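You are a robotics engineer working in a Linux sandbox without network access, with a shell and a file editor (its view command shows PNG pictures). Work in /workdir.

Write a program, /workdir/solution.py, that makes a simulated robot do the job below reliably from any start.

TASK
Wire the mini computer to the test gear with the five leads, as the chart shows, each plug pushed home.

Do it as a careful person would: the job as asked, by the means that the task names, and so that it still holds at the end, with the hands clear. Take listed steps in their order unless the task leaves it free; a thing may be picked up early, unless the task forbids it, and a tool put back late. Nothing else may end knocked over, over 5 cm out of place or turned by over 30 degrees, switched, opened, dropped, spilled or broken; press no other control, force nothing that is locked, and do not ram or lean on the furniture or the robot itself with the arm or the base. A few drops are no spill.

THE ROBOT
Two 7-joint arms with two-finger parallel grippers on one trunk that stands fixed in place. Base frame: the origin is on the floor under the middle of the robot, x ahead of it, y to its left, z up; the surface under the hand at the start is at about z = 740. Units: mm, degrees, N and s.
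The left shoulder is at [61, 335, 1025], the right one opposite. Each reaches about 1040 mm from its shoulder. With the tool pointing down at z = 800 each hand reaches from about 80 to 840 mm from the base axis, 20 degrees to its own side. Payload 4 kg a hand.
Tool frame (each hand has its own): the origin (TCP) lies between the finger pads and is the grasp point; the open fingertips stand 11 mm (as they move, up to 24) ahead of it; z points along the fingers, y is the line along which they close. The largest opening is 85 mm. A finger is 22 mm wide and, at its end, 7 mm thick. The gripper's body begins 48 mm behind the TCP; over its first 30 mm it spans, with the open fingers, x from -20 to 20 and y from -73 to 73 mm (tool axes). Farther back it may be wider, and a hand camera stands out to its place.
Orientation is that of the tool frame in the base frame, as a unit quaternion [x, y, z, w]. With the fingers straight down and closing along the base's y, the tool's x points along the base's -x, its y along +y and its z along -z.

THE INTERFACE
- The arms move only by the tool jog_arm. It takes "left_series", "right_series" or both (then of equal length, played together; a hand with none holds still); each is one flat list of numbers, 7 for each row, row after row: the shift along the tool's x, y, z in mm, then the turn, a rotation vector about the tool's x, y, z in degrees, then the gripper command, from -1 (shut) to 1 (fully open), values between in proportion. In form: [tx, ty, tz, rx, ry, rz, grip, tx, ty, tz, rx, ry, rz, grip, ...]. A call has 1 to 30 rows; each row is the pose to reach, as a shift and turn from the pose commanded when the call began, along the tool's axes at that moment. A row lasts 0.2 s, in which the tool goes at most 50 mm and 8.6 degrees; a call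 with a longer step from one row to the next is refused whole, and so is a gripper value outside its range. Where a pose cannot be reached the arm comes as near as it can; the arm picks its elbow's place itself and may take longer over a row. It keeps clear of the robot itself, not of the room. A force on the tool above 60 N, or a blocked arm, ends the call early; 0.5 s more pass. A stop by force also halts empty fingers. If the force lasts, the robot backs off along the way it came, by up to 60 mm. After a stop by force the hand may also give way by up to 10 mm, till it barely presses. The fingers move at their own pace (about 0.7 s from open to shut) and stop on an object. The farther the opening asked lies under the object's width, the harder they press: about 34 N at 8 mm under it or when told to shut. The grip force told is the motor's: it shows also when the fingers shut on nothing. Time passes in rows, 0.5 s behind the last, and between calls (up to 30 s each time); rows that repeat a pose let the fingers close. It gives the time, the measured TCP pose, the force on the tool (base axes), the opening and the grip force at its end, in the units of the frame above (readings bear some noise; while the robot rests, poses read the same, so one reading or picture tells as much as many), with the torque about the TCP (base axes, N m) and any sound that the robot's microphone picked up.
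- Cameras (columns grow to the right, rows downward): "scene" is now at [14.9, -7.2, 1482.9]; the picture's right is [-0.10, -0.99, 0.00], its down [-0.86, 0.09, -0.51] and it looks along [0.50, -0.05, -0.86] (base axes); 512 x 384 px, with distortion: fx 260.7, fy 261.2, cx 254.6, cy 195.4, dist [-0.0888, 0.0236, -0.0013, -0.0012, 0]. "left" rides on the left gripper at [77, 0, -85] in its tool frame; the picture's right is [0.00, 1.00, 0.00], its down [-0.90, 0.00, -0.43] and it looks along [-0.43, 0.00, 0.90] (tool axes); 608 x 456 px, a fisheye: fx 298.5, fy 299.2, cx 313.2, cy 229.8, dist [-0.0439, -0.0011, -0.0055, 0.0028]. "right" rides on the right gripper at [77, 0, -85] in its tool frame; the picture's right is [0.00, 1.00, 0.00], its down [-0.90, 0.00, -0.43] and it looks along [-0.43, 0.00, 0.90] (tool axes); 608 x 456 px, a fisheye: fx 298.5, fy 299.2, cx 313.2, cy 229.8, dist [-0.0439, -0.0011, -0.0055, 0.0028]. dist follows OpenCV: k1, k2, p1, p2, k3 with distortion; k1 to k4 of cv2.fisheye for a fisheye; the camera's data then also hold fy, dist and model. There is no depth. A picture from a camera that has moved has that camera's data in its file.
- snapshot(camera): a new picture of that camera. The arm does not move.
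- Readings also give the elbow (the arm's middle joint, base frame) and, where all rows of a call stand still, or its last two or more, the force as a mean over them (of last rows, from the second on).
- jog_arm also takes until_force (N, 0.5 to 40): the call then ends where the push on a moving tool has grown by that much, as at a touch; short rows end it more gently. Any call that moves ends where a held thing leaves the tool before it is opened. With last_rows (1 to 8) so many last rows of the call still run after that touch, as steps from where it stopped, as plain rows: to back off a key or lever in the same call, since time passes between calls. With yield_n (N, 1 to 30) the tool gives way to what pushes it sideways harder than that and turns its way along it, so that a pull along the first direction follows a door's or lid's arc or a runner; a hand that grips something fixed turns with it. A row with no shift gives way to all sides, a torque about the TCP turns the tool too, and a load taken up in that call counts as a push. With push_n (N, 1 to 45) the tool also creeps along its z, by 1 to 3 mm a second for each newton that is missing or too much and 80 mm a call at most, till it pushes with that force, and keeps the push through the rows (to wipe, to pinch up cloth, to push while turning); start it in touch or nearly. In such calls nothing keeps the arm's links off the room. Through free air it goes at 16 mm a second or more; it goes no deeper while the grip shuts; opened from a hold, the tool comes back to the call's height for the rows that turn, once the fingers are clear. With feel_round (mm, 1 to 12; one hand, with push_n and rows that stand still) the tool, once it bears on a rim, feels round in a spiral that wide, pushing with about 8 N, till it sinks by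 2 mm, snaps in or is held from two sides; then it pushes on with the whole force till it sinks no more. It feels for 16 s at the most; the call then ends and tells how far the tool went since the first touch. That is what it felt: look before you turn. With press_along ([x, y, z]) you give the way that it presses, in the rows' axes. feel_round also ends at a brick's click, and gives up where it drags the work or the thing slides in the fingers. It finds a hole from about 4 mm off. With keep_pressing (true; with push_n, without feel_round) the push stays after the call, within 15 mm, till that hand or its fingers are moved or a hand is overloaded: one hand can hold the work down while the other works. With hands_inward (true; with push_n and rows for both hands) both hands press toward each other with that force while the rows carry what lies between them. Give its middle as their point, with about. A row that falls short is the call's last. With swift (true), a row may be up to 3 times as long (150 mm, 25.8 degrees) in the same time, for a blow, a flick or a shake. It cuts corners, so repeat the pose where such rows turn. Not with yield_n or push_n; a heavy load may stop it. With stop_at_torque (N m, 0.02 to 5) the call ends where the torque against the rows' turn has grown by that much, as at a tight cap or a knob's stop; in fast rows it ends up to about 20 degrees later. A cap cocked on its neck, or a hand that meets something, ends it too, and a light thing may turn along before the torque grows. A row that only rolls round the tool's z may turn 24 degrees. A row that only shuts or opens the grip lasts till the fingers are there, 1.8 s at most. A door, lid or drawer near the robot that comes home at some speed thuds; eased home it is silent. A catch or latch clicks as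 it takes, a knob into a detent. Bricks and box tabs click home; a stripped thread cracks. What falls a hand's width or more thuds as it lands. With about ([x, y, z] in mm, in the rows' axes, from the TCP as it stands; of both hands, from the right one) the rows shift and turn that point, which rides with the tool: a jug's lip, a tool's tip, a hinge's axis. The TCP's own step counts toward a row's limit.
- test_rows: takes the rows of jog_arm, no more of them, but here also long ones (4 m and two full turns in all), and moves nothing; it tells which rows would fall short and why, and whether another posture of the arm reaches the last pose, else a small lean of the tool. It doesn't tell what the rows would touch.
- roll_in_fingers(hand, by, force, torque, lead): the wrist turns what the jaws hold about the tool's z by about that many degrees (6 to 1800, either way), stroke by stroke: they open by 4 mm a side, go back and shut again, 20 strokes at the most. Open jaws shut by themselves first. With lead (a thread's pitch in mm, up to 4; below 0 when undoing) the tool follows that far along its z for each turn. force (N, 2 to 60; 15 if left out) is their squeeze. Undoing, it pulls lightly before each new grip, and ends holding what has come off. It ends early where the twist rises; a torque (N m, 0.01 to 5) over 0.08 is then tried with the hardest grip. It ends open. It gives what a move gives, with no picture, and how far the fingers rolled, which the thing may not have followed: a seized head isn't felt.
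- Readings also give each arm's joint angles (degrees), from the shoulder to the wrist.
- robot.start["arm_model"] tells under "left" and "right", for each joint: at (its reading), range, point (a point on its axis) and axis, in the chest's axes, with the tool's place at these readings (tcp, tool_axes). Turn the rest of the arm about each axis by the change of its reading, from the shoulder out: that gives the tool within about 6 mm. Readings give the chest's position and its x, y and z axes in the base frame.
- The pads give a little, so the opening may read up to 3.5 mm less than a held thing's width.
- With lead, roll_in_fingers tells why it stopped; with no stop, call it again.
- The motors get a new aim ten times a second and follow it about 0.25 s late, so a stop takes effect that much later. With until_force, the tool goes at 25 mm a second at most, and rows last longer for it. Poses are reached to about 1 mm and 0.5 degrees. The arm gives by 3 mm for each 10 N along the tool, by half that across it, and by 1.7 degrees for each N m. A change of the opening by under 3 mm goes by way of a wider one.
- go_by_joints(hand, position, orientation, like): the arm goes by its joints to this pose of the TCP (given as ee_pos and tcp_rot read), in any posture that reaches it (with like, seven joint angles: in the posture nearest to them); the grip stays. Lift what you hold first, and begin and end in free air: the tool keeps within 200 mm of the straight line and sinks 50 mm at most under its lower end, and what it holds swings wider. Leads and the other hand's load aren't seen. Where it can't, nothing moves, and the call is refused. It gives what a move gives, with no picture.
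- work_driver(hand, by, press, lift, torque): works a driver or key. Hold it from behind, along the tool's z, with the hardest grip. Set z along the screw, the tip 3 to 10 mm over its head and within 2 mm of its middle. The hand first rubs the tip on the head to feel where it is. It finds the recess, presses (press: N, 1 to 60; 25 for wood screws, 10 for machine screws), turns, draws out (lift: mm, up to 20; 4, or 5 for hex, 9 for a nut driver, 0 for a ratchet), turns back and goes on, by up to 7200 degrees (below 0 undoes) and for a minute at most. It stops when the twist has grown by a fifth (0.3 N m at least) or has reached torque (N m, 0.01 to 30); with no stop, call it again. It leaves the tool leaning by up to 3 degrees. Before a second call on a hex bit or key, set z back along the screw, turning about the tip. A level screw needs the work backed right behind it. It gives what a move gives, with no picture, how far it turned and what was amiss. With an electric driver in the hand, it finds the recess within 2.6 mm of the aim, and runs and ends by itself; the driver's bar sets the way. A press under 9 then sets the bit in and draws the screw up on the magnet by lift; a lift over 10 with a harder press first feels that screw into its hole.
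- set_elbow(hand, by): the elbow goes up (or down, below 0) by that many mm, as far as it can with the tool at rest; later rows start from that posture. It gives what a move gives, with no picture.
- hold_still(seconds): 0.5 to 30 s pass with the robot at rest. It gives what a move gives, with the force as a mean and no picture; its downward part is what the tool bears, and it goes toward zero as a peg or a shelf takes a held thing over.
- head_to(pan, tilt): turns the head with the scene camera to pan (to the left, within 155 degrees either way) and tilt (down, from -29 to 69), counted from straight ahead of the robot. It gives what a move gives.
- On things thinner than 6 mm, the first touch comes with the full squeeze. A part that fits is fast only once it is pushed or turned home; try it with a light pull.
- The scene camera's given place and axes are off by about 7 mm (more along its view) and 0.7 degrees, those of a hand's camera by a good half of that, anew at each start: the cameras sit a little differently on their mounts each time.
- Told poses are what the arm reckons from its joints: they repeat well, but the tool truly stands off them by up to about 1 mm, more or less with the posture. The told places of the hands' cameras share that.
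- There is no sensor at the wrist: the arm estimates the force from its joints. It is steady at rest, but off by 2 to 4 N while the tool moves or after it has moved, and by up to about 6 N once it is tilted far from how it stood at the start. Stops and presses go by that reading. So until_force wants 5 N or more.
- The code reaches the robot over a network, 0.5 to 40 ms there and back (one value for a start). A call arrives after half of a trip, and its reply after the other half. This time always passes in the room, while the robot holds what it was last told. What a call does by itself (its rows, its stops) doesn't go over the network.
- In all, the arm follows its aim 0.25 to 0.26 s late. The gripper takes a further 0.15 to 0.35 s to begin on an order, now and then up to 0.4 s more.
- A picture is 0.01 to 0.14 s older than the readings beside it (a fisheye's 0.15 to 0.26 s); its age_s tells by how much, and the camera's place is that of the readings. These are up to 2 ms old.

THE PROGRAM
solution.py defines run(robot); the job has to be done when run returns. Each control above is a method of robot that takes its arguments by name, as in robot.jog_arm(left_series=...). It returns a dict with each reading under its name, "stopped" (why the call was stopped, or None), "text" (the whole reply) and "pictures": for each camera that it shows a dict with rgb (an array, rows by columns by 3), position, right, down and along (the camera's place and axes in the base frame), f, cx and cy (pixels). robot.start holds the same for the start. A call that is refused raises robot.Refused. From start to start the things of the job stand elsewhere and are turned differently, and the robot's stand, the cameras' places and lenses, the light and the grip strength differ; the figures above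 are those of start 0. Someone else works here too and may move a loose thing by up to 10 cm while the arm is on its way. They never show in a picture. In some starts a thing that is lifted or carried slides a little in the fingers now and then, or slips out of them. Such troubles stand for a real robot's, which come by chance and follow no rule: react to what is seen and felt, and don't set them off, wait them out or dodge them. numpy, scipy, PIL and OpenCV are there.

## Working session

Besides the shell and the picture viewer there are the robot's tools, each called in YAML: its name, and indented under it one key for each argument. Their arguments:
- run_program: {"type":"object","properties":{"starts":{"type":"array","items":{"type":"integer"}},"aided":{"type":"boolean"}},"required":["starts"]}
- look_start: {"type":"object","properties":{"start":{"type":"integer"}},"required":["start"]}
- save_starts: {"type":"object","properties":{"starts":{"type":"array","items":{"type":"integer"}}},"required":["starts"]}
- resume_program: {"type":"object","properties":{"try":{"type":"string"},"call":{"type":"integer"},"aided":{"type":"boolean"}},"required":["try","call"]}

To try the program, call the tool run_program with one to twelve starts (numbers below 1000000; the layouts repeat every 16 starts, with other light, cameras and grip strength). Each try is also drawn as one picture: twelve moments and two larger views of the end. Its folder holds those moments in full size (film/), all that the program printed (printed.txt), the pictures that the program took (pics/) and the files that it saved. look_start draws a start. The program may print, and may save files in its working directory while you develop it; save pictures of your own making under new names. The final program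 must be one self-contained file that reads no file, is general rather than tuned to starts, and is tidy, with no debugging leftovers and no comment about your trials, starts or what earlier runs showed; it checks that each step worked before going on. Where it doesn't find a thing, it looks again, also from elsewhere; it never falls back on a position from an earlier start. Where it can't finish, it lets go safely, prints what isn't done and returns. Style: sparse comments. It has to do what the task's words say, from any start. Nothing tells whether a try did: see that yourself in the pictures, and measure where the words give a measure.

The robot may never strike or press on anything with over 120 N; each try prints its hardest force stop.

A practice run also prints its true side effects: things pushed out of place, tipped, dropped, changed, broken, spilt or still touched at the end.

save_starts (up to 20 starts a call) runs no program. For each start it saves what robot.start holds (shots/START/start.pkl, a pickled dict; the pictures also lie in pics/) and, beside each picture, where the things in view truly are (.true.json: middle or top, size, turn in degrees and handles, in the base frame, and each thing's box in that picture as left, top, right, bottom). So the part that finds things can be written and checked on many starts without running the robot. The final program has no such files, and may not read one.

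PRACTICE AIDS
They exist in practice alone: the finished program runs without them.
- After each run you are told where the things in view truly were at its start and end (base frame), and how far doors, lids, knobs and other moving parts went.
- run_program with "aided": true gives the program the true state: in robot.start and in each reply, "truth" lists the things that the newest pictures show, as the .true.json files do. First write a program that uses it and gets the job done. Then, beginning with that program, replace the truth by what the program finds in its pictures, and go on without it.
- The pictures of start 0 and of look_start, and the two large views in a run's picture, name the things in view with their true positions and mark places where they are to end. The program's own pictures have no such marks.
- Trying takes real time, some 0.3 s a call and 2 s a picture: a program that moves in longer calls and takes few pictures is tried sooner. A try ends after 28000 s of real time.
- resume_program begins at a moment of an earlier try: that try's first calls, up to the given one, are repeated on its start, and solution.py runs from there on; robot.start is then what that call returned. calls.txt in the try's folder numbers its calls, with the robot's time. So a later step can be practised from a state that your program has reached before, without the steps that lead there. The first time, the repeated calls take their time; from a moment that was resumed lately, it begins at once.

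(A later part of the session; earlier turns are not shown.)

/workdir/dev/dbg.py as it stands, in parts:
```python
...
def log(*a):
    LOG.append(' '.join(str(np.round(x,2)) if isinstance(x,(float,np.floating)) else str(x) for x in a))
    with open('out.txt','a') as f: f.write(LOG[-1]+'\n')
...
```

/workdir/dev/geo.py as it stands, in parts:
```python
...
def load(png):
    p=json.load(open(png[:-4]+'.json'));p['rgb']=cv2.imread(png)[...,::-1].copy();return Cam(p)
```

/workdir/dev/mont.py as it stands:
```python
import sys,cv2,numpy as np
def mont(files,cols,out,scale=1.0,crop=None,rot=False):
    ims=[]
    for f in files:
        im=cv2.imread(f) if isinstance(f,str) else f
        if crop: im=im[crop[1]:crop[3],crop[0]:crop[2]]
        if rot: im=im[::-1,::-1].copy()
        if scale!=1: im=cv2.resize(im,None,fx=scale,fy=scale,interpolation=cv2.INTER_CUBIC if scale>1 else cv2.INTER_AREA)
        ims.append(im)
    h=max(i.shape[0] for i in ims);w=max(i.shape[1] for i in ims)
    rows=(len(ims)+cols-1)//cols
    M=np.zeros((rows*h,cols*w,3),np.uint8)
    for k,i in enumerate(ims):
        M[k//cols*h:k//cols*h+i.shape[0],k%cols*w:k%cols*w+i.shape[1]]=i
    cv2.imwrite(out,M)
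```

View /workdir/runs/008_start0/film.png

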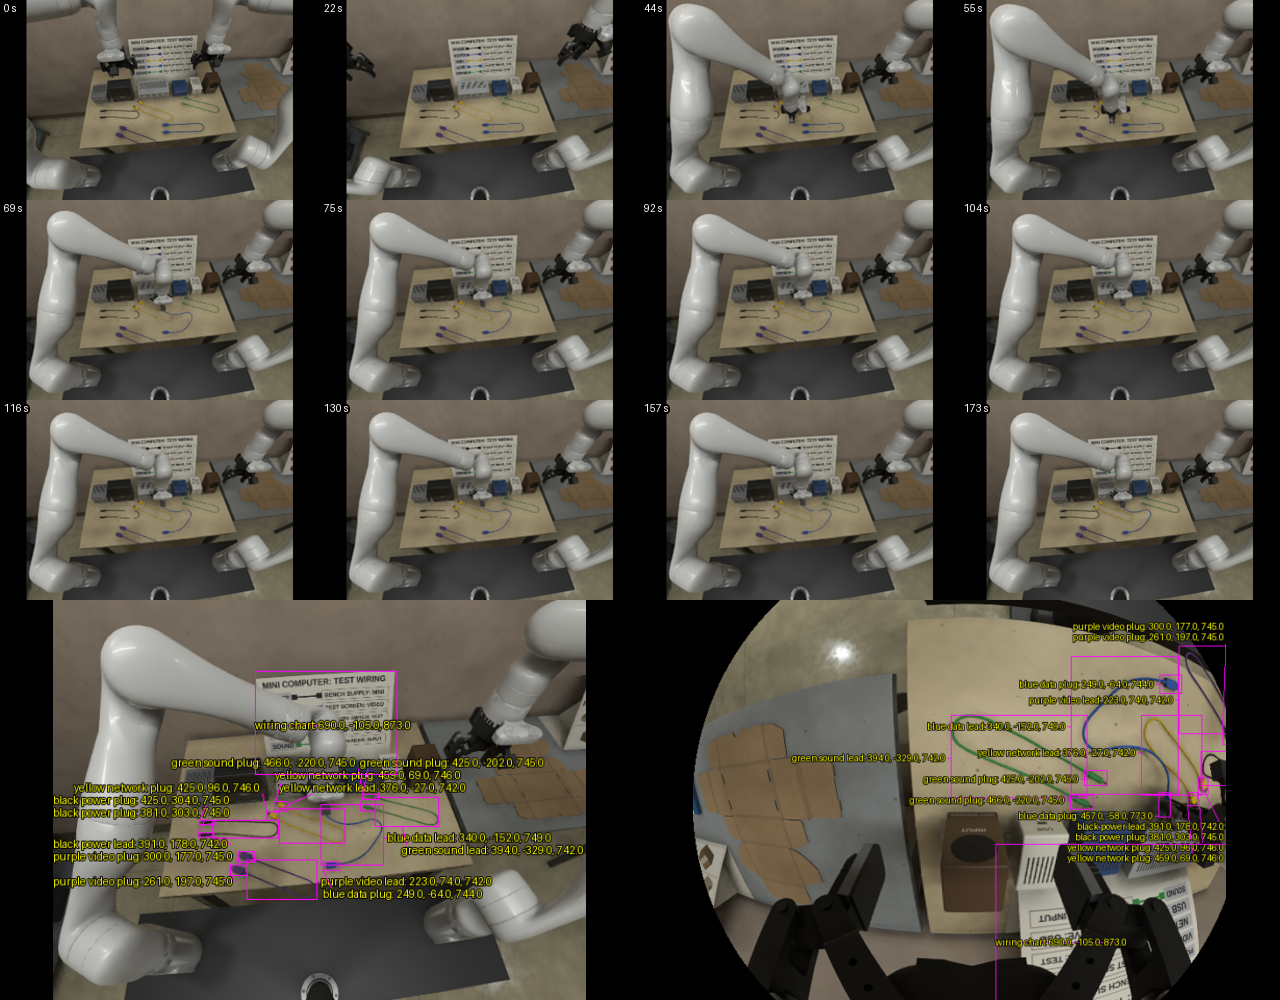

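```bash
cd /workdir; ls runs/008_start0 runs/008_start0/pics; cat runs/008_start0/out.txt | cut -c1-220 | head -120; python3 -c "
import json
t=json.load(open('shots/0/pics/000_scene.true.json'))
print(t.keys())
for x in t['things']: print(x)
"
```

```text
runs/008_start0:
calls.txt
film
film.png
log.pkl
out.txt
pics
printed.txt
solution.py

runs/008_start0/pics:
000_left.json
000_left.png
000_right.json
000_right.png
000_scene.json
000_scene.png
008_left.json
008_left.png
010_left.json
010_left.png
014_right.json
014_right.png
016_right.json
016_right.png
021_left.json
021_left.png
040_left.json
040_left.png
043_left.json
043_left.png
046_left.json
046_left.png
049_left.json
049_left.png
050_scene.json
050_scene.png
052_left.json
052_left.png
054_left.json
054_left.png
081_left.json
081_left.png
108_left.json
108_left.png
148_left.json
148_left.png
[ 75.74   0.19 -81.93] [-0.31 -0.39 -0.13]
[ 76.13  -1.39 -84.33] [ 0.51 -0.07 -0.02]
touch t 43.6 p [339.83  -0.17 768.95] F [-1.   0.9  0.6] w 24.8 0.1 []
touch t 44.7 p [339.83  -0.17 769.05] F [-1.   1.1  0.3] w 24.8 0.1 []
touch t 45.8 p [340.03  -0.17 768.45] F [-0.7  0.9  0.6] w 24.8 0.0 []
touch t 47.0 p [340.03  -0.17 768.45] F [-1.   0.9  0.4] w 24.8 0.0 []
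touch t 48.1 p [340.03  -0.17 767.35] F [-1.   0.8  1.6] w 24.8 0.1 []
touch t 49.2 p [340.13  -0.27 767.05] F [-0.9  1.4  2.7] w 24.8 0.2 []
touch t 50.4 p [340.03  -0.27 766.95] F [-0.8  1.6  2.7] w 24.8 0.4 []
touch t 51.5 p [340.13  -0.27 766.85] F [-1.   1.8  3.2] w 24.8 0.3 []
touch t 52.7 p [340.03  -0.07 766.45] F [-1.3  2.1  4.7] w 24.8 0.5 []
touch t 53.8 p [340.13  -0.07 766.25] F [-1.9  2.3  6.8] w 24.8 0.0 []
touch t 54.9 p [340.13  -0.07 766.25] F [-2.   2.2  6.8] w 24.8 0.0 []
touch t 56.1 p [340.13  -0.07 766.25] F [-2.   2.3  6.8] w 24.8 0.1 []
touch t 57.2 p [340.73  -0.27 766.05] F [-0.8  2.1  8.5] w 25.2 0.3 []
down t 61.3 p [294.86 -77.18 766.86] F [0.1 0.5 0.7] w 28.7 0.0 []
shut t 63.6 p [294.85 -77.3  767.11] F [0.5 0.5 1.1] w 16.8 34.0 []
tip in hand [-25.82   0.44  27.38]
stand t 69.2 p [428.55 -57.77 797.21] F [ 0.2 -0.9  0.9] w 17.1 33.8 []
push -2.6 t 72.8 p [451.22 -58.37 797.7 ] F [-0.5  0.8  0.9] w 17.1 34.0 []
push -1.5 t 74.0 p [452.32 -58.57 797.3 ] F [-0.6  0.5  1.5] w 17.1 34.2 []
push -0.6 t 75.1 p [453.22 -58.87 797.4 ] F [-1.1  0.2  0.7] w 17.1 33.9 []
push -0.5 t 76.2 p [453.32 -58.97 797.4 ] F [-3.1  0.9  0.8] w 17.1 33.9 []
push -0.4 t 77.4 p [453.42 -59.17 797.2 ] F [-5.2  0.7  1.8] w 17.1 34.1 []
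push -0.4 t 78.5 p [453.42 -59.27 797.  ] F [-6.8 -0.6  2.6] w 17.1 33.5 []
push -0.3 t 79.7 p [453.52 -59.37 796.3 ] F [-8.2  0.   3.1] w 17.1 33.7 []
push -0.2 t 80.8 p [453.62 -59.57 796.2 ] F [-9.   1.   1.8] w 17.1 34.0 []
push -0.1 t 81.9 p [453.72 -59.67 796.2 ] F [-9.6  0.4  1.6] w 17.1 33.7 []
push -0.1 t 83.1 p [453.72 -59.87 796.1 ] F [-11.4   1.3   1.5] w 17.1 33.4 []
push -0.1 t 84.2 p [453.72 -60.27 796.2 ] F [-12.7   2.    1.4] w 16.8 33.6 []
push -0.0 t 85.3 p [453.82 -60.57 796.  ] F [-13.9   2.6   1.5] w 16.8 34.0 []
push -0.0 t 86.5 p [453.82 -60.77 795.7 ] F [-15.1   2.1   1.8] w 16.8 33.3 []
push -0.0 t 87.6 p [453.82 -60.87 795.7 ] F [-16.2   2.3   2.1] w 16.8 33.4 []
push 0.1 t 88.8 p [453.92 -61.07 795.6 ] F [-17.    1.6   1.2] w 16.8 34.0 []
push 0.1 t 89.9 p [453.92 -61.17 795.5 ] F [-18.3   1.3   1.5] w 16.8 33.1 []
push 0.2 t 91.0 p [454.02 -61.27 795.4 ] F [-20.1   1.3   2.3] w 16.8 33.9 []
push 0.3 t 92.2 p [454.12 -61.47 795.1 ] F [-22.1   1.4   2.8] w 16.8 33.8 []
push 0.3 t 93.3 p [454.12 -61.57 794.9 ] F [-22.    1.6   2.2] w 16.8 33.9 []
push 0.3 t 94.5 p [454.12 -61.57 795.  ] F [-23.5   1.1   1.4] w 16.8 33.3 []
push 0.4 t 95.6 p [454.22 -61.77 795.  ] F [-25.    1.9   1.5] w 16.8 33.9 []
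push 0.5 t 96.7 p [454.32 -61.77 795.  ] F [-26.5   2.2   2.1] w 16.8 33.6 []
pull 0.6 t 97.9 p [454.42 -61.78 795.1 ] F [-26.2   1.9   2.2] w 16.8 34.0 []
pull 0.5 t 99.1 p [454.32 -61.78 795.  ] F [-24.5   1.1   2. ] w 16.8 34.4 []
pull 0.5 t 100.2 p [454.32 -61.78 795.  ] F [-22.3   0.5   1.8] w 16.8 33.8 []
pull 0.4 t 101.3 p [454.22 -61.68 795.1 ] F [-20.8   0.2   1. ] w 16.8 33.5 []
pull 0.3 t 102.5 p [454.12 -61.78 794.9 ] F [-20.4   1.4   2.5] w 16.8 34.1 []
pull 0.3 t 103.6 p [454.12 -61.78 794.9 ] F [-18.6   0.7   0.8] w 16.8 33.9 []
pull 0.2 t 104.8 p [454.02 -61.78 794.8 ] F [-17.6   0.7   1.7] w 16.8 33.6 []
pull 0.1 t 105.9 p [453.92 -61.68 794.8 ] F [-16.5   0.6   1.2] w 16.8 34.1 []
pull 0.1 t 107.0 p [453.92 -61.48 795.1 ] F [-14.7   0.   -0.2] w 16.8 34.1 []
pull -0.0 t 108.2 p [453.82 -61.28 795.2 ] F [-13.3  -0.6   0. ] w 16.8 33.5 []
pull -0.0 t 109.3 p [453.82 -61.18 795.3 ] F [-12.3   0.5  -0.1] w 16.8 33.6 []
pull -0.1 t 110.5 p [453.72 -60.98 795.5 ] F [-10.8  -0.3  -0.2] w 16.8 33.6 []
pull -0.0 t 111.6 p [453.82 -60.68 795.6 ] F [-9.4 -0.7 -0.1] w 16.8 33.7 []
pull -0.1 t 112.7 p [453.72 -60.28 795.9 ] F [-7.8  0.2  0.8] w 16.8 33.9 []
pull -0.3 t 113.9 p [453.52 -60.38 796.1 ] F [-6.1  0.6  0.5] w 16.8 33.6 []
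pull -0.4 t 115.0 p [453.42 -59.98 796.3 ] F [-4.3 -0.7  0.2] w 16.8 33.8 []
pull -0.4 t 116.1 p [453.42 -59.58 796.3 ] F [-3.5 -0.4 -0.1] w 16.8 33.6 []
pull -0.5 t 117.3 p [453.32 -59.08 796.8 ] F [-2.1 -0.2  0. ] w 16.8 33.6 []
pull -0.5 t 118.4 p [453.32 -58.98 797.9 ] F [-0.5  0.7 -0.3] w 16.8 33.6 []
pull -1.3 t 119.5 p [452.52 -58.88 797.1 ] F [0.8 0.3 0.3] w 16.8 33.9 []
pull -2.2 t 120.7 p [451.62 -58.68 798.  ] F [ 0.6  1.9 -0.5] w 16.8 33.8 []
pull -3.3 t 121.8 p [450.52 -58.68 797.7 ] F [-0.2  0.4 -1. ] w 16.8 34.1 []
try (1, 0) [-0.4  1.  -0.5] t 125.8 p [453.46 -57.48 796.94] F [-1.3  0.3 -0.4] w 16.8 33.8 ["stopped in row 10 (left hand): the force on the tool changed by as much as was asked; the commanded pose now lies on the row's
try (2, 0) [-0.6  1.3  0.1] t 130.4 p [453.26 -57.18 797.54] F [ 0.2 -0.5  0.4] w 16.8 33.6 ["stopped in row 10 (left hand): the force on the tool changed by as much as was asked; the commanded pose now lies on the row's
try (3, 0) [-0.6  2.5 -1.7] t 135.0 p [453.26 -55.98 795.74] F [-2.   0.7  0.8] w 16.8 34.0 ["stopped in row 10 (left hand): the force on the tool changed by as much as was asked; the commanded pose now lies on the row's
try (-1, 0) [-0.5 -1.3 -0.7] t 139.6 p [453.36 -59.78 796.74] F [-0.9  2.4  0.5] w 16.8 33.6 ["stopped in row 10 (left hand): the force on the tool changed by as much as was asked; the commanded pose now lies on the row'
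try (-2, 0) [-0.4 -2.1 -0.4] t 144.2 p [453.46 -60.58 797.04] F [-1.4  1.1  1. ] w 16.8 34.3 ["stopped in row 10 (left hand): the force on the tool changed by as much as was asked; the commanded pose now lies on the row'
try (0, 1) [-0.2 -0.8 -0. ] t 148.8 p [453.66 -59.28 797.44] F [-0.7  0.1  0.6] w 16.8 33.6 ["stopped in row 10 (left hand): the force on the tool changed by as much as was asked; the commanded pose now lies on the row's
try (0, 2) [-0.5 -0.6  2.5] t 152.6 p [453.36 -59.08 799.94] F [-1.2  1.2  3. ] w 16.8 33.7 ["stopped in row 6 (left hand): the force on the tool changed by as much as was asked; the commanded pose now lies on the row's 
try (0, 3) [ 3.2 -0.9  2.7] t 157.2 p [457.06 -59.38 800.14] F [-6.4  2.1  1.7] w 16.8 33.1 []
try (0, -1) [-0.3 -0.5 -1.6] t 161.9 p [453.56 -58.98 795.84] F [-0.9  1.8  1. ] w 16.8 34.4 ["stopped in row 10 (left hand): the force on the tool changed by as much as was asked; the commanded pose now lies on the row'
try (0, -2) [-0.5  0.2 -2.5] t 166.9 p [453.36 -58.28 794.94] F [-1.1 -0.3  0.5] w 16.8 34.2 ["stopped in row 10 (left hand): the force on the tool changed by as much as was asked; the commanded pose now lies on the row'
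try (0, -3) [-0.2 -0.6 -3.4] t 171.6 p [453.66 -59.08 794.04] F [-2.4  0.6  0.4] w 16.8 33.7 ["stopped in row 10 (left hand): the force on the tool changed by as much as was asked; the commanded pose now lies on the row'
dict_keys(['time_s', 'things'])
{'name': 'black power lead', 'centre': [391.0, 178.0, 742.0], 'corners': [[362.0, 92.0, 742.0], [393.0, 86.0, 742.0], [425.0, 282.0, 745.0], [381.0, 282.0, 745.0]], 'top_z': 745.0, 'box': [154, 211, 216, 228]}
{'name': 'black power plug', 'centre': [381.0, 303.0, 745.0], 'size': [11.0, 11.0, 46.0], 'yaw': 1.0, 'tilt': 90, 'foot_top_z': [740.0, 751.0], 'box': [139, 223, 154, 227]}
{'name': 'black power plug', 'centre': [425.0, 304.0, 745.0], 'size': [11.0, 11.0, 46.0], 'yaw': 1.0, 'tilt': 90, 'foot_top_z': [740.0, 751.0], 'box': [140, 211, 155, 215]}
{'name': 'purple video lead', 'centre': [223.0, 74.0, 742.0], 'corners': [[169.0, 1.0, 739.0], [197.0, -13.0, 742.0], [290.0, 157.0, 745.0], [251.0, 177.0, 745.0]], 'top_z': 745.0, 'box': [186, 249, 253, 287]}
{'name': 'purple video plug', 'centre': [261.0, 197.0, 745.0], 'size': [21.0, 11.0, 48.0], 'yaw': -27.0, 'tilt': 90, 'foot_top_z': [740.0, 751.0], 'box': [170, 254, 186, 264]}
{'name': 'purple video plug', 'centre': [300.0, 177.0, 745.0], 'size': [21.0, 11.0, 48.0], 'yaw': -27.0, 'tilt': 90, 'foot_top_z': [740.0, 751.0], 'box': [178, 241, 193, 251]}
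{'name': 'yellow network lead', 'centre': [376.0, -27.0, 742.0], 'corners': [[318.0, -98.0, 742.0], [348.0, -115.0, 742.0], [447.0, 52.0, 746.0], [412.0, 79.0, 746.0]], 'top_z': 746.0, 'box': [217, 200, 280, 233]}
{'name': 'yellow network plug', 'centre': [425.0, 96.0, 746.0], 'size': [15.0, 13.0, 46.0], 'yaw': -38.0, 'tilt': 90, 'foot_top_z': [740.0, 753.0], 'box': [205, 203, 217, 211]}
{'name': 'yellow network plug', 'centre': [459.0, 69.0, 746.0], 'size': [15.0, 13.0, 46.0], 'yaw': -38.0, 'tilt': 90, 'foot_top_z': [740.0, 753.0], 'box': [213, 193, 225, 202]}
{'name': 'blue data lead', 'centre': [265.0, -195.0, 742.0], 'corners': [[244.0, -284.0, 742.0], [274.0, -286.0, 742.0], [294.0, -91.0, 744.0], [250.0, -88.0, 744.0]], 'top_z': 744.0, 'box': [275, 236, 341, 254]}
{'name': 'blue data plug', 'centre': [251.0, -68.0, 744.0], 'size': [17.0, 9.0, 46.0], 'yaw': -4.0, 'tilt': 90, 'foot_top_z': [740.0, 749.0], 'box': [260, 251, 276, 257]}
{'name': 'blue data plug', 'centre': [295.0, -70.0, 744.0], 'size': [17.0, 9.0, 46.0], 'yaw': -4.0, 'tilt': 90, 'foot_top_z': [740.0, 749.0], 'box': [260, 236, 275, 243]}
{'name': 'green sound lead', 'centre': [394.0, -329.0, 742.0], 'corners': [[344.0, -404.0, 742.0], [374.0, -418.0, 742.0], [457.0, -240.0, 745.0], [416.0, -223.0, 745.0]], 'top_z': 745.0, 'box': [309, 189, 370, 217]}
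{'name': 'green sound plug', 'centre': [425.0, -202.0, 745.0], 'size': [10.0, 10.0, 49.0], 'yaw': -23.0, 'tilt': 90, 'foot_top_z': [740.0, 750.0], 'box': [295, 196, 309, 202]}
{'name': 'green sound plug', 'centre': [466.0, -220.0, 745.0], 'size': [10.0, 10.0, 49.0], 'yaw': -23.0, 'tilt': 90, 'foot_top_z': [740.0, 750.0], 'box': [297, 186, 312, 191]}
{'name': 'wiring chart', 'centre': [690.0, -105.0, 873.0], 'size': [420.0, 193.0, 265.0], 'yaw': -90.0, 'tilt': 0, 'foot_top_z': [740.0, 1005.0], 'box': [194, 68, 330, 167]}
```

```bash
cd /workdir; sed -n 40,60p runs/008_start0/calls.txt | cut -c1-200; python3 -c "
import pickle
L=pickle.load(open('runs/008_start0/log.pkl','rb'))
print(L[0][2].keys()); print(L[52][0],L[52][2].keys())
for i in range(45,56): print(i,L[i][0],L[i][2].get('time_s'),L[i][2].get('left_ee_pos'))
print(L[-3][2]['text'])
"
```

```text
40 69.3 s snapshot
41 69.3 s snapshot
42 70.5 s jog_arm
43 70.5 s snapshot
44 71.6 s jog_arm
45 71.7 s snapshot
46 72.8 s jog_arm
47 74.0 s jog_arm
48 75.1 s jog_arm
49 76.2 s jog_arm
50 77.4 s jog_arm
51 78.5 s jog_arm
52 79.7 s jog_arm
53 80.8 s jog_arm
54 81.9 s jog_arm
55 83.1 s jog_arm
56 84.2 s jog_arm
57 85.3 s jog_arm
58 86.5 s jog_arm
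59 87.6 s jog_arm
60 88.8 s jog_arm
dict_keys(['stopped', 'text', 'time_s', 'left_ee_pos', 'left_tcp_rot', 'left_wrist_force', 'left_moment', 'left_width', 'left_gripper_force', 'left_joint angles', 'left_elbow', 'right_ee_pos', 'right_tcp_rot', 'right_wrist_force', 'right_moment', 'right_width', 'right_gripper_force', 'right_joint angles', 'right_elbow', 'chest position', 'chest axes', 'head pan, tilt', 'arm_model', 'pictures'])
jog_arm dict_keys(['stopped', 'text', 'time_s', 'left_ee_pos', 'left_tcp_rot', 'left_wrist_force', 'left_mean force', 'left_moment', 'left_width', 'left_gripper_force', 'left_joint angles', 'left_elbow', 'right_ee_pos', 'right_tcp_rot', 'right_wrist_force', 'right_mean force', 'right_moment', 'right_width', 'right_gripper_force', 'right_joint angles', 'right_elbow', "left joints allow a turn about the tool's z of", 'chest position', 'chest axes', 'head pan, tilt', 'pictures'])
45 snapshot None None
46 jog_arm 72.8 [451.8, -57.7, 797.9]
47 jog_arm 74.0 [452.9, -57.9, 797.5]
48 jog_arm 75.1 [453.8, -58.2, 797.6]
49 jog_arm 76.2 [453.9, -58.3, 797.6]
50 jog_arm 77.4 [454.0, -58.5, 797.4]
51 jog_arm 78.5 [454.0, -58.6, 797.2]
52 jog_arm 79.7 [454.1, -58.7, 796.5]
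53 jog_arm 80.8 [454.2, -58.9, 796.4]
54 jog_arm 81.9 [454.3, -59.0, 796.4]
55 jog_arm 83.1 [454.3, -59.2, 796.3]
time_s: 171.6
left_ee_pos: [454.1, -58.4, 794.0]
left_tcp_rot: [0.002, 0.997, 0.003, 0.083]
left_wrist_force: [-2.4, 0.6, 0.4]
left_moment: [-0.17, -0.29, 0.06]
left_width: 16.8
left_gripper_force: 33.7
left_joint angles: [28.4, 50.9, -35.2, 89.2, 47.1, 49.9, 96.5]
left_elbow: [348.0, 182.2, 1293.0]
right_ee_pos: [380.9, -400.7, 999.5]
right_tcp_rot: [-0.002, 1.0, 0.002, 0.002]
right_wrist_force: [-1.4, 0.2, 1.1]
right_moment: [0.11, -0.07, -0.12]
right_width: 85.0
right_gripper_force: 0.0
right_joint angles: [-74.1, 28.8, -87.5, 107.8, -150.0, -73.0, -22.3]
right_elbow: [103.0, -523.1, 1396.9]
left joints allow a turn about the tool's z of: [90.0, -350.0]
chest position: [-0.0, -0.1, 1024.7]
chest axes: [[1.0, 0.0, 0.0], [0.0, 1.0, 0.0], [0.0, 0.0, 1.0]]
head pan, tilt: [-5.9, 59.6]
stopped in row 10 (left hand): the force on the tool changed by as much as was asked; the commanded pose now lies on the row's line, as far along as the tool got
```

```bash
cd /workdir; cat > dev/x2.py <<'EOF'
import numpy as np
from scipy.spatial.transform import Rotation
np.set_printoptions(precision=2,suppress=True,linewidth=200)
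def log(*a):
    with open('out.txt','a') as f: f.write(' '.join(str(x) for x in a)+'\n')
class H:
    def __init__(s,robot,side='left'):
        s.r=robot;s.s=side;s.read(robot.start);s.g=-1
    def read(s,r):
        s.rep=r;s.p=np.array(r[s.s+'_ee_pos']);s.R=Rotation.from_quat(r[s.s+'_tcp_rot']).as_matrix()
    def jog(s,shifts,tag='',**o):
        rows=[float(v) for d in shifts for v in (*(s.R.T@np.array(d,float)),0,0,0,s.g)]
        if 'press_along' in o:o['press_along']=[float(v) for v in s.R.T@np.array(o['press_along'],float)]
        s.read(s.r.jog_arm(**{s.s+'_series':rows},**o));r=s.rep
        if tag:log(tag,'t',r['time_s'],'p',s.p,'rot',Rotation.from_matrix(s.R).as_euler('zyx',degrees=True),'F',r[s.s+'_wrist_force'],'M',r[s.s+'_moment'],'w',r[s.s+'_width'],[l for l in r['text'].split('\n') if not l.startswith(('left_','right_','chest','head','time_s')) and 'joints allow' not in l])
    def to(s,p,tag='',n=3):
        for i in range(n):
            d=np.array(p)-s.p
            if np.abs(d).max()<.35:break
            k=int(np.linalg.norm(d)/4)+1
            s.jog([d*min(j+1,k)/k for j in range(k+2)])
        s.jog([[0,0,0]]*2,tag)
def run(robot):
    A=H(robot)
    for d in [(0,0),(2,3),(-2,5),(0,3),(-3,1)]:
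        A.to([452.5,-57.5+d[0],797.5+d[1]],'stand %s'%(d,))
        A.jog([[0,0,0]]*3,'feel',push_n=15,feel_round=4,press_along=[1,0,0])
        A.jog([[0,0,0]]*3,'rest')
        robot.snapshot(camera='left')
        if d==(0,0):
            for i in range(10):
                A.jog([[1.5,0,0]]*3,'push')
                if A.rep['left_wrist_force'][0]<-25:break
        for i in range(25):
            A.jog([[-2,0,0]]*3,'pull')
            if A.p[0]<452.5 or A.rep['left_wrist_force'][0]>30:break
    robot.snapshot(camera='left')
EOF
cp dev/x2.py solution.py
```

```text
(no output)
```

resume_program:
  try: "008_start0"
  call: 44

```text
start 0: the program ran to its end; ended at 200 s after 83 calls; force stops 0; side effects: wire data lead b is still touched; picture: runs/009_start0/film.png
truly, at the start (base frame, mm): black power lead middle [391.0, 178.0, 742.0]; black power plug middle [381.0, 303.0, 745.0], turned 1.0 degrees; black power plug middle [425.0, 304.0, 745.0], turned 1.0 degrees; purple video lead middle [223.0, 74.0, 742.0]; purple video plug middle [261.0, 197.0, 745.0], turned -27.0 degrees; purple video plug middle [300.0, 177.0, 745.0], turned -27.0 degrees; yellow network lead middle [376.0, -27.0, 742.0]; yellow network plug middle [425.0, 96.0, 746.0], turned -38.0 degrees; yellow network plug middle [459.0, 69.0, 746.0], turned -38.0 degrees; blue data lead middle [265.0, -195.0, 742.0]; blue data plug middle [251.0, -68.0, 744.0], turned -4.0 degrees; blue data plug middle [295.0, -70.0, 744.0], turned -4.0 degrees; green sound lead middle [394.0, -329.0, 742.0]; green sound plug middle [425.0, -202.0, 745.0], turned -23.0 degrees; green sound plug middle [466.0, -220.0, 745.0], turned -23.0 degrees; wiring chart middle [690.0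, -105.0, 873.0], turned -90.0 degrees
truly, at the end (base frame, mm): black power lead middle [391.0, 178.0, 742.0]; black power plug middle [381.0, 303.0, 745.0], turned 1.0 degrees; black power plug middle [425.0, 304.0, 745.0], turned 1.0 degrees; purple video lead middle [223.0, 74.0, 742.0]; purple video plug middle [261.0, 197.0, 745.0], turned -27.0 degrees; purple video plug middle [300.0, 177.0, 745.0], turned -27.0 degrees; yellow network lead middle [376.0, -27.0, 742.0]; yellow network plug middle [425.0, 96.0, 746.0], turned -38.0 degrees; yellow network plug middle [459.0, 69.0, 746.0], turned -38.0 degrees; blue data lead middle [347.0, -147.0, 755.0]; blue data plug middle [244.0, -56.0, 744.0], turned 24.0 degrees; blue data plug middle [449.0, -57.0, 775.0], turned -90.0 degrees; green sound lead middle [394.0, -329.0, 742.0]; green sound plug middle [425.0, -202.0, 745.0], turned -23.0 degrees; green sound plug middle [466.0, -220.0, 745.0], turned -23.0 degrees; wiring chart middle [690.0, -105.0, 873.0], turned -90.0 degrees
truly, parts that move: brown mailer left inner wall turns from 90 (shut) to 0 (open) degrees: 0 at the start, 0 to 0 on the way, 0 at the end
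```

```bash
cd /workdir; cut -c1-520 runs/009_start0/out.txt
```

```text
stand (0, 0) t 73.7 p [452.9 -57.8 797.6] rot [-179.88    9.98  179.99] F [-0.5, 0.5, 1.4] M [-0.06, 0.04, 0.14] w 17.1 []
feel t 79.9 p [464.  -58.6 801.8] rot [-179.81    6.19 -179.21] F [-1.4, 0.7, -0.3] M [-0.24, -0.19, -0.03] w 16.8 ['the left tool went since the first touch: [9.9, -0.4, 4.6]', 'heard: snap', 'stopped in row 3 (left hand): it sank and bears again, or is held from two sides; the commanded pose is now the measured one']
rest t 81.0 p [464.  -58.6 801.8] rot [-179.81    6.19 -179.21] F [-1.2, 0.9, 0.0] M [-0.22, -0.17, -0.01] w 16.8 []
push t 82.2 p [464.1 -58.7 801.9] rot [-179.82    5.96 -179.09] F [-4.4, 1.9, 0.3] M [-0.14, -0.15, 0.05] w 16.8 []
push t 83.3 p [464.1 -58.7 801.9] rot [-179.82    5.96 -179.09] F [-6.2, 2.6, 0.9] M [-0.11, -0.11, 0.07] w 16.8 []
push t 84.5 p [464.2 -58.7 802. ] rot [-179.71    5.73 -178.98] F [-8.5, 3.9, 1.6] M [-0.12, 0.04, 0.04] w 16.8 []
push t 85.6 p [464.2 -58.7 802. ] rot [-179.59    5.62 -178.99] F [-9.9, 3.6, 1.6] M [-0.18, 0.05, 0.04] w 16.8 []
push t 86.8 p [464.3 -58.7 802.1] rot [-179.59    5.51 -178.99] F [-11.2, 3.9, 1.7] M [-0.14, 0.07, 0.06] w 16.8 []
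push t 87.9 p [464.4 -58.7 802.1] rot [-179.48    5.28 -178.88] F [-13.8, 5.1, 3.1] M [-0.17, 0.13, 0.13] w 16.8 []
push t 89.0 p [464.4 -58.7 802.2] rot [-179.48    5.16 -178.88] F [-15.3, 5.6, 3.7] M [-0.17, 0.14, 0.11] w 16.8 []
push t 90.2 p [464.5 -58.8 802.2] rot [-179.48    5.05 -178.76] F [-18.5, 6.8, 4.8] M [-0.13, 0.16, 0.11] w 16.8 []
push t 91.3 p [464.6 -58.9 802.3] rot [-179.48    4.94 -178.65] F [-20.5, 7.2, 5.7] M [-0.07, 0.16, 0.11] w 16.8 []
push t 92.5 p [464.7 -59.  802.4] rot [-179.37    4.71 -178.53] F [-24.4, 8.1, 7.2] M [0.04, 0.13, 0.12] w 16.8 []
pull t 93.6 p [464.6 -58.9 802.3] rot [-179.37    4.94 -178.65] F [-21.1, 7.3, 5.8] M [-0.09, 0.04, 0.07] w 16.8 []
pull t 94.7 p [464.5 -58.9 802.3] rot [-179.48    5.05 -178.76] F [-18.1, 5.8, 4.7] M [-0.11, -0.05, 0.02] w 16.8 []
pull t 95.9 p [464.4 -58.9 802.2] rot [-179.48    5.28 -178.88] F [-14.6, 4.9, 3.5] M [-0.14, 0.02, 0.06] w 16.8 []
pull t 97.0 p [464.3 -58.8 802.1] rot [-179.59    5.51 -178.99] F [-11.9, 3.8, 2.7] M [-0.11, -0.01, 0.0] w 16.8 []
pull t 98.2 p [464.3 -58.8 802.1] rot [-179.59    5.73 -179.1 ] F [-8.1, 2.4, 2.1] M [-0.05, 0.1, -0.03] w 16.8 []
pull t 99.3 p [464.2 -58.8 802. ] rot [-179.7     5.85 -179.1 ] F [-5.4, 3.1, 1.3] M [-0.12, 0.02, -0.01] w 16.8 []
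pull t 100.4 p [464.1 -58.8 801.9] rot [-179.82    6.08 -179.09] F [-1.9, 2.0, 1.1] M [-0.19, 0.03, -0.02] w 16.8 []
pull t 101.6 p [464.2 -58.9 801.9] rot [-179.81    6.31 -179.21] F [3.0, 0.0, 0.0] M [-0.15, -0.02, -0.03] w 16.8 []
pull t 102.7 p [464.1 -58.9 801.8] rot [-179.81    6.54 -179.32] F [5.6, -0.9, -1.1] M [-0.19, -0.16, 0.0] w 16.8 []
pull t 103.8 p [463.9 -58.9 801.8] rot [ 179.96    6.77 -179.31] F [7.4, -0.6, -2.0] M [-0.15, -0.23, 0.0] w 16.8 []
pull t 105.0 p [462.3 -58.6 801.8] rot [ 179.96    6.77 -179.31] F [8.0, -0.2, -1.3] M [-0.13, -0.14, 0.02] w 16.8 []
pull t 106.1 p [460.9 -58.4 801.8] rot [ 179.96    6.77 -179.31] F [8.8, 0.1, -1.1] M [-0.13, 0.01, 0.04] w 16.8 []
pull t 107.3 p [453.3 -58.6 801.9] rot [-179.82    6.08 -179.09] F [0.1, 1.5, -0.3] M [-0.14, -0.09, -0.02] w 16.8 ['heard: pop']
pull t 108.4 p [451.4 -58.6 801.8] rot [-179.82    6.08 -179.09] F [0.0, 0.5, 0.3] M [-0.07, -0.05, 0.06] w 16.8 []
stand (2, 3) t 110.5 p [452.7 -55.6 800.6] rot [-179.82    6.08 -179.09] F [-0.4, 0.3, 0.0] M [0.0, -0.07, 0.14] w 16.8 []
feel t 115.5 p [465.1 -58.9 802.6] rot [-179.68    3.1  -178.98] F [-2.3, 0.9, 0.1] M [-0.32, -0.32, -0.03] w 16.8 ['the left tool went since the first touch: [9.6, -2.5, 2.0]', 'heard: snap', 'stopped in row 3 (left hand): it sank and bears again, or is held from two sides; the commanded pose is now the measured one']
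rest t 116.7 p [465.1 -58.9 802.6] rot [-179.68    3.1  -178.98] F [-2.2, 1.2, 0.6] M [-0.29, -0.33, -0.02] w 16.8 []
pull t 117.8 p [465.  -58.8 802.5] rot [-179.8     3.32 -179.09] F [2.2, 0.0, -0.4] M [-0.24, -0.24, -0.02] w 16.8 []
pull t 119.0 p [464.9 -58.8 802.5] rot [-179.8     3.55 -179.2 ] F [5.2, -0.8, -1.2] M [-0.27, -0.25, -0.02] w 16.8 []
pull t 120.1 p [464.8 -58.9 802.5] rot [-179.91    3.56 -179.09] F [6.4, 0.1, -1.4] M [-0.24, -0.27, 0.02] w 16.8 []
pull t 121.3 p [463.5 -58.4 802.6] rot [-179.8     3.67 -179.2 ] F [8.5, 0.6, -2.3] M [-0.31, -0.23, -0.08] w 16.8 []
pull t 122.4 p [455.1 -58.8 802.5] rot [-179.68    2.98 -178.98] F [0.5, 0.8, 1.5] M [-0.02, 0.04, 0.01] w 16.8 ['heard: pop']
pull t 123.5 p [453.6 -58.6 802.3] rot [-179.68    2.98 -178.98] F [0.8, 0.9, 0.8] M [-0.12, 0.03, 0.01] w 16.8 []
pull t 124.7 p [451.7 -58.2 802.5] rot [-179.68    2.98 -178.98] F [0.9, 0.6, 1.5] M [-0.09, 0.06, 0.05] w 16.8 []
stand (-2, 5) t 126.8 p [452.4 -59.6 802.5] rot [-179.68    2.98 -178.98] F [0.2, 0.5, 1.0] M [-0.07, 0.0, 0.04] w 16.8 []
feel t 133.2 p [465.1 -58.9 806.1] rot [-179.95   -5.16 -178.97] F [-1.5, 0.8, -0.7] M [-0.07, -0.05, 0.15] w 16.8 ['the left tool went since the first touch: [6.6, 0.3, 3.1]', 'stopped in row 3 (left hand): it sank and bears again, or is held from two sides; the commanded pose is now the measured one']
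rest t 134.3 p [465.2 -59.  806.1] rot [-179.95   -5.16 -178.97] F [-1.5, 0.9, -0.5] M [-0.04, -0.08, 0.14] w 16.8 []
pull t 135.5 p [464.8 -58.9 806. ] rot [ 179.93   -4.93 -178.97] F [1.5, -0.1, -1.2] M [-0.06, -0.17, 0.12] w 16.8 []
pull t 136.7 p [464.3 -59.  806.2] rot [ 179.93   -4.93 -178.97] F [2.7, -0.1, -0.6] M [-0.1, -0.11, 0.16] w 16.8 []
pull t 137.8 p [462.8 -59.  806.1] rot [ 179.93   -4.93 -178.97] F [2.7, 1.3, -0.4] M [-0.11, 0.0, 0.25] w 16.8 []
pull t 138.9 p [457.8 -59.3 805.9] rot [-179.95   -5.27 -178.85] F [-0.1, 1.9, -0.1] M [-0.1, 0.04, 0.26] w 16.8 []
pull t 140.1 p [455.9 -59.  805.8] rot [-179.95   -5.27 -178.85] F [0.7, 1.4, -0.4] M [0.01, 0.08, 0.22] w 16.8 []
pull t 141.2 p [453.9 -58.8 805.8] rot [-179.95   -5.27 -178.85] F [0.2, 0.6, 0.1] M [0.03, 0.01, 0.24] w 16.8 []
pull t 142.4 p [451.7 -58.5 805.7] rot [-179.95   -5.27 -178.85] F [1.2, 1.3, 0.1] M [-0.09, 0.15, 0.26] w 16.8 []
stand (0, 3) t 144.6 p [452.5 -57.8 800.5] rot [-179.95   -5.27 -178.85] F [-0.8, 1.0, 1.0] M [-0.23, -0.07, 0.22] w 16.8 []
feel t 156.2 p [466.9 -58.7 808.1] rot [-179.54  -10.44 -178.69] F [-1.4, 1.5, -1.0] M [-0.4, -0.03, 0.15] w 16.8 ['the left tool went since the first touch: [5.9, -0.3, 7.3]', 'stopped in row 3 (left hand): it sank and bears again, or is held from two sides; the commanded pose is now the measured one']
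rest t 157.3 p [466.8 -58.8 808.1] rot [-179.53  -10.55 -178.69] F [-1.2, 2.2, -0.9] M [-0.44, 0.01, 0.15] w 16.8 []
pull t 158.5 p [466.2 -58.8 808.3] rot [-179.66  -10.32 -178.82] F [2.2, 1.5, -1.2] M [-0.48, 0.06, 0.13] w 16.8 []
pull t 159.7 p [463.3 -58.6 807.9] rot [-179.42  -10.66 -178.68] F [0.5, 1.4, 0.2] M [-0.43, 0.23, 0.18] w 16.8 []
pull t 160.8 p [461.  -58.6 808. ] rot [-179.42  -10.55 -178.68] F [0.9, 2.1, -0.2] M [-0.53, 0.33, 0.13] w 16.8 []
pull t 161.9 p [458.9 -59.2 807.9] rot [-179.42  -10.55 -178.68] F [0.3, 2.2, 1.2] M [-0.58, 0.08, 0.18] w 16.8 []
pull t 163.1 p [457.1 -58.9 807.8] rot [-179.42  -10.55 -178.68] F [1.2, 1.4, 0.1] M [-0.36, 0.19, 0.22] w 16.8 []
pull t 164.2 p [455.  -58.7 807.9] rot [-179.42  -10.55 -178.68] F [0.6, 0.6, 1.1] M [-0.16, 0.01, 0.19] w 16.8 []
pull t 165.3 p [453.  -58.5 808.1] rot [-179.42  -10.55 -178.68] F [0.9, 0.8, 0.6] M [-0.16, 0.07, 0.2] w 16.8 []
pull t 166.5 p [450.9 -58.3 807.7] rot [-179.42  -10.55 -178.68] F [1.1, 0.2, -0.9] M [-0.05, 0.18, 0.17] w 16.8 []
stand (-3, 1) t 171.2 p [452.4 -61.1 797.5] rot [-179.42  -10.55 -178.68] F [-0.2, 1.7, -0.6] M [-0.29, 0.0, 0.12] w 16.8 []
feel t 189.0 p [463.8 -60.3 797.6] rot [-179.06  -11.47 -178.64] F [-7.4, -0.5, 1.2] M [-0.08, 0.2, -0.03] w 16.8 ['the left tool went since the first touch: [0.2, 1.0, -0.4]']
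rest t 190.1 p [463.8 -60.1 797.5] rot [-179.05  -11.47 -178.52] F [-7.5, -0.3, 0.8] M [-0.04, 0.22, -0.04] w 16.8 []
pull t 191.3 p [463.5 -59.8 797.5] rot [-179.2   -11.12 -177.73] F [-5.2, -0.5, 1.5] M [0.04, 0.09, 0.06] w 16.8 []
pull t 192.4 p [463.3 -58.3 797.9] rot [-179.33  -10.78 -177.75] F [-2.3, -0.1, 0.2] M [-0.02, 0.05, 0.07] w 16.8 []
pull t 193.6 p [463.  -58.2 797.8] rot [-179.45  -10.43 -177.76] F [0.4, 1.0, 0.2] M [-0.15, 0.1, 0.05] w 16.8 []
pull t 194.7 p [461.  -58.2 797.8] rot [-179.45  -10.43 -177.76] F [2.3, 0.9, -0.7] M [-0.04, 0.3, 0.04] w 16.8 []
pull t 195.9 p [459.4 -58.  798.3] rot [-179.45  -10.43 -177.76] F [0.3, 0.7, 0.6] M [-0.09, 0.07, 0.06] w 16.8 []
pull t 197.0 p [457.3 -57.8 798.3] rot [-179.45  -10.43 -177.76] F [0.3, 1.0, -0.3] M [0.0, 0.12, 0.04] w 16.8 []
pull t 198.2 p [455.2 -58.5 798.4] rot [-179.45  -10.43 -177.76] F [1.3, 0.6, -0.1] M [0.08, 0.1, 0.02] w 16.8 []
pull t 199.3 p [453.2 -58.3 798.3] rot [-179.45  -10.43 -177.76] F [0.5, 1.7, 0.5] M [-0.18, -0.02, 0.07] w 16.8 []
pull t 200.4 p [451.4 -58.3 798.3] rot [-179.45  -10.43 -177.76] F [0.2, 0.8, -0.2] M [-0.02, -0.05, -0.01] w 16.8 []
```

```bash
cd /workdir; python3 -c "
import sys;sys.path.insert(0,'dev')
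from mont import *
d='runs/008_start0/pics/'
mont([d+f for f in ['021_left.png','040_left.png','046_left.png','052_left.png']],2,'view/a.png',rot=True)
"
```

```text
(no output)
```

View /workdir/view/a.png

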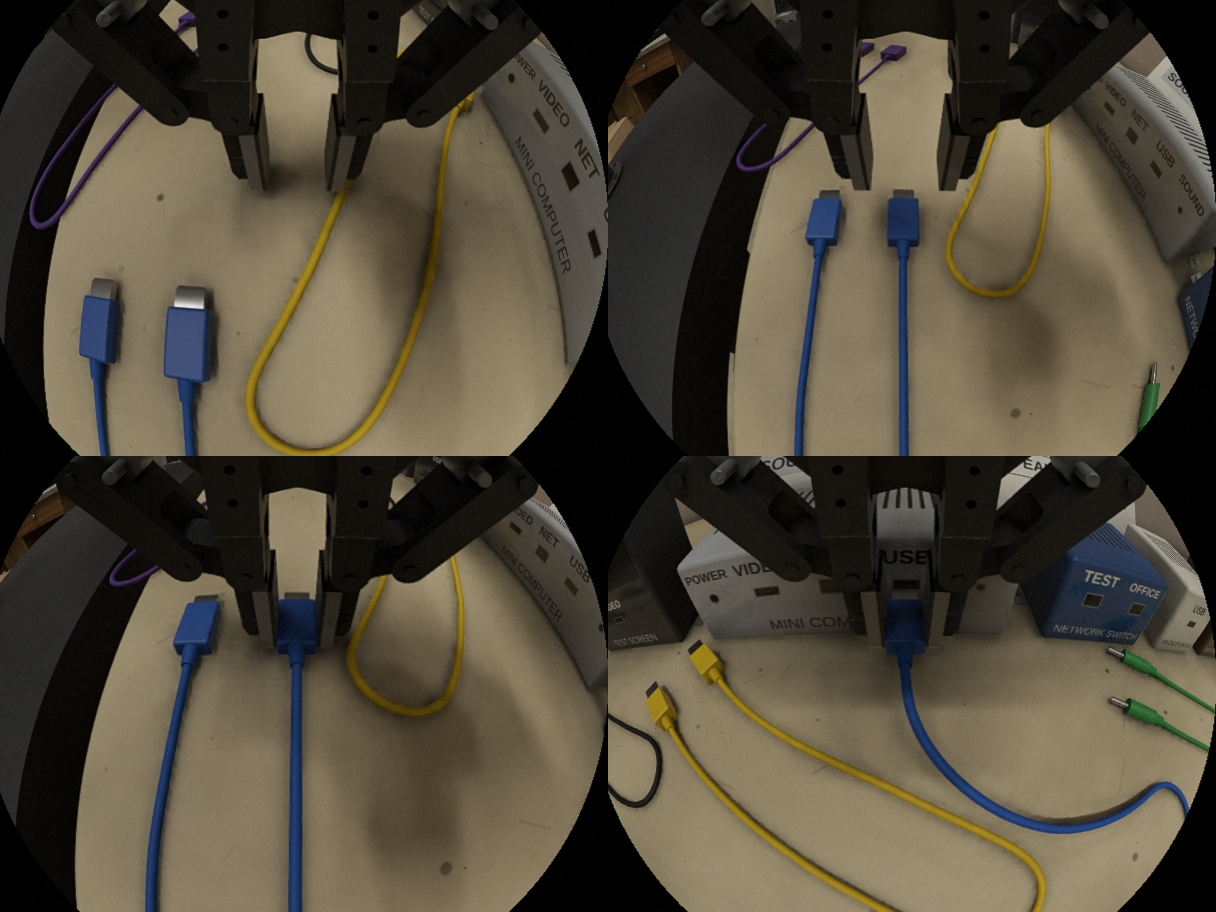

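```bash
cd /workdir; python3 - <<'EOF'
s=open('dev/x2.py').read()
s=s[:s.index('def run(')]
s=s.replace("def to(s,p","def level(s,R):\n        d=Rotation.from_matrix(s.R.T@R).as_rotvec(degrees=True)\n        s.read(s.r.jog_arm(**{s.s+'_series':[float(v) for k in (.3,.6,1,1,1) for v in (0,0,0,*(d*k),s.g)]}))\n    def to(s,p")
s+='''
def run(robot):
    A=H(robot);R0=A.R.copy()
    def out():
        A.jog([[-3*k,0,0] for k in range(1,9)]+[[-24,0,0]]*2,'out');A.level(R0)
    tip=[-25.8,0,27.4]
    for d in [(0,0),(2,3),(-2,5),(-3,1)]:
        A.to([452.5,-58.5+d[0],797.5+d[1]],'stand %s'%(d,))
        A.jog([[0,0,0]]*3,'feel about',push_n=12,feel_round=4,press_along=[1,0,0],about=tip)
        out()
    for d in [(0,3),(0,2),(0,4),(1,3),(-1,3),(0,1),(0,5),(2,3),(-2,3)]:
        A.to([452.5,-58.5+d[0],797.5+d[1]],'stand %s'%(d,))
        try:A.jog([[0,0,0]]*10,'push',push_n=12,press_along=[1,0,0])
        except robot.Refused as e: log(e);A.jog([[k,0,0] for k in range(1,23)],'rows')
        A.jog([[-2*k,0,0] for k in range(1,13)] if A.p[0]>457 else [[-3,0,0],[-6,0,0],[-9,0,0]]);A.level(R0)
    A.to([452.5,-58.5,800.5],'stand')
    A.jog([[0,0,0]]*3,'feel',push_n=12,feel_round=4,press_along=[1,0,0],about=tip)
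    A.g=26/42.5-1;A.jog([[0,0,0]]*5,'open');A.jog([[0,0,10*k] for k in range(1,6)],'up');robot.snapshot(camera='left')
'''
open('dev/x3.py','w').write(s)
EOF
cp dev/x3.py solution.py
```

```text
(no output)
```

resume_program:
  try: "008_start0"
  call: 44

```text
start 0: the program ran to its end; ended at 244 s after 94 calls; force stops 0; side effects: none; picture: runs/010_start0/film.png
truly, at the start (base frame, mm): black power lead middle [391.0, 178.0, 742.0]; black power plug middle [381.0, 303.0, 745.0], turned 1.0 degrees; black power plug middle [425.0, 304.0, 745.0], turned 1.0 degrees; purple video lead middle [223.0, 74.0, 742.0]; purple video plug middle [261.0, 197.0, 745.0], turned -27.0 degrees; purple video plug middle [300.0, 177.0, 745.0], turned -27.0 degrees; yellow network lead middle [376.0, -27.0, 742.0]; yellow network plug middle [425.0, 96.0, 746.0], turned -38.0 degrees; yellow network plug middle [459.0, 69.0, 746.0], turned -38.0 degrees; blue data lead middle [265.0, -195.0, 742.0]; blue data plug middle [251.0, -68.0, 744.0], turned -4.0 degrees; blue data plug middle [295.0, -70.0, 744.0], turned -4.0 degrees; green sound lead middle [394.0, -329.0, 742.0]; green sound plug middle [425.0, -202.0, 745.0], turned -23.0 degrees; green sound plug middle [466.0, -220.0, 745.0], turned -23.0 degrees; wiring chart middle [690.0, -105.0, 873.0], turned -90.0 degrees
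truly, at the end (base frame, mm): black power lead middle [391.0, 178.0, 742.0]; black power plug middle [381.0, 303.0, 745.0], turned 1.0 degrees; black power plug middle [425.0, 304.0, 745.0], turned 1.0 degrees; purple video lead middle [223.0, 74.0, 742.0]; purple video plug middle [261.0, 197.0, 745.0], turned -27.0 degrees; purple video plug middle [300.0, 177.0, 745.0], turned -27.0 degrees; yellow network lead middle [376.0, -27.0, 742.0]; yellow network plug middle [425.0, 96.0, 746.0], turned -38.0 degrees; yellow network plug middle [459.0, 69.0, 746.0], turned -38.0 degrees; blue data lead middle [349.0, -148.0, 751.0]; blue data plug middle [245.0, -58.0, 744.0], turned 18.0 degrees; blue data plug middle [468.0, -58.0, 778.0], turned -90.0 degrees; green sound lead middle [394.0, -329.0, 742.0]; green sound plug middle [425.0, -202.0, 745.0], turned -23.0 degrees; green sound plug middle [466.0, -220.0, 745.0], turned -23.0 degrees; wiring chart middle [690.0, -105.0, 873.0], turned -90.0 degrees
```

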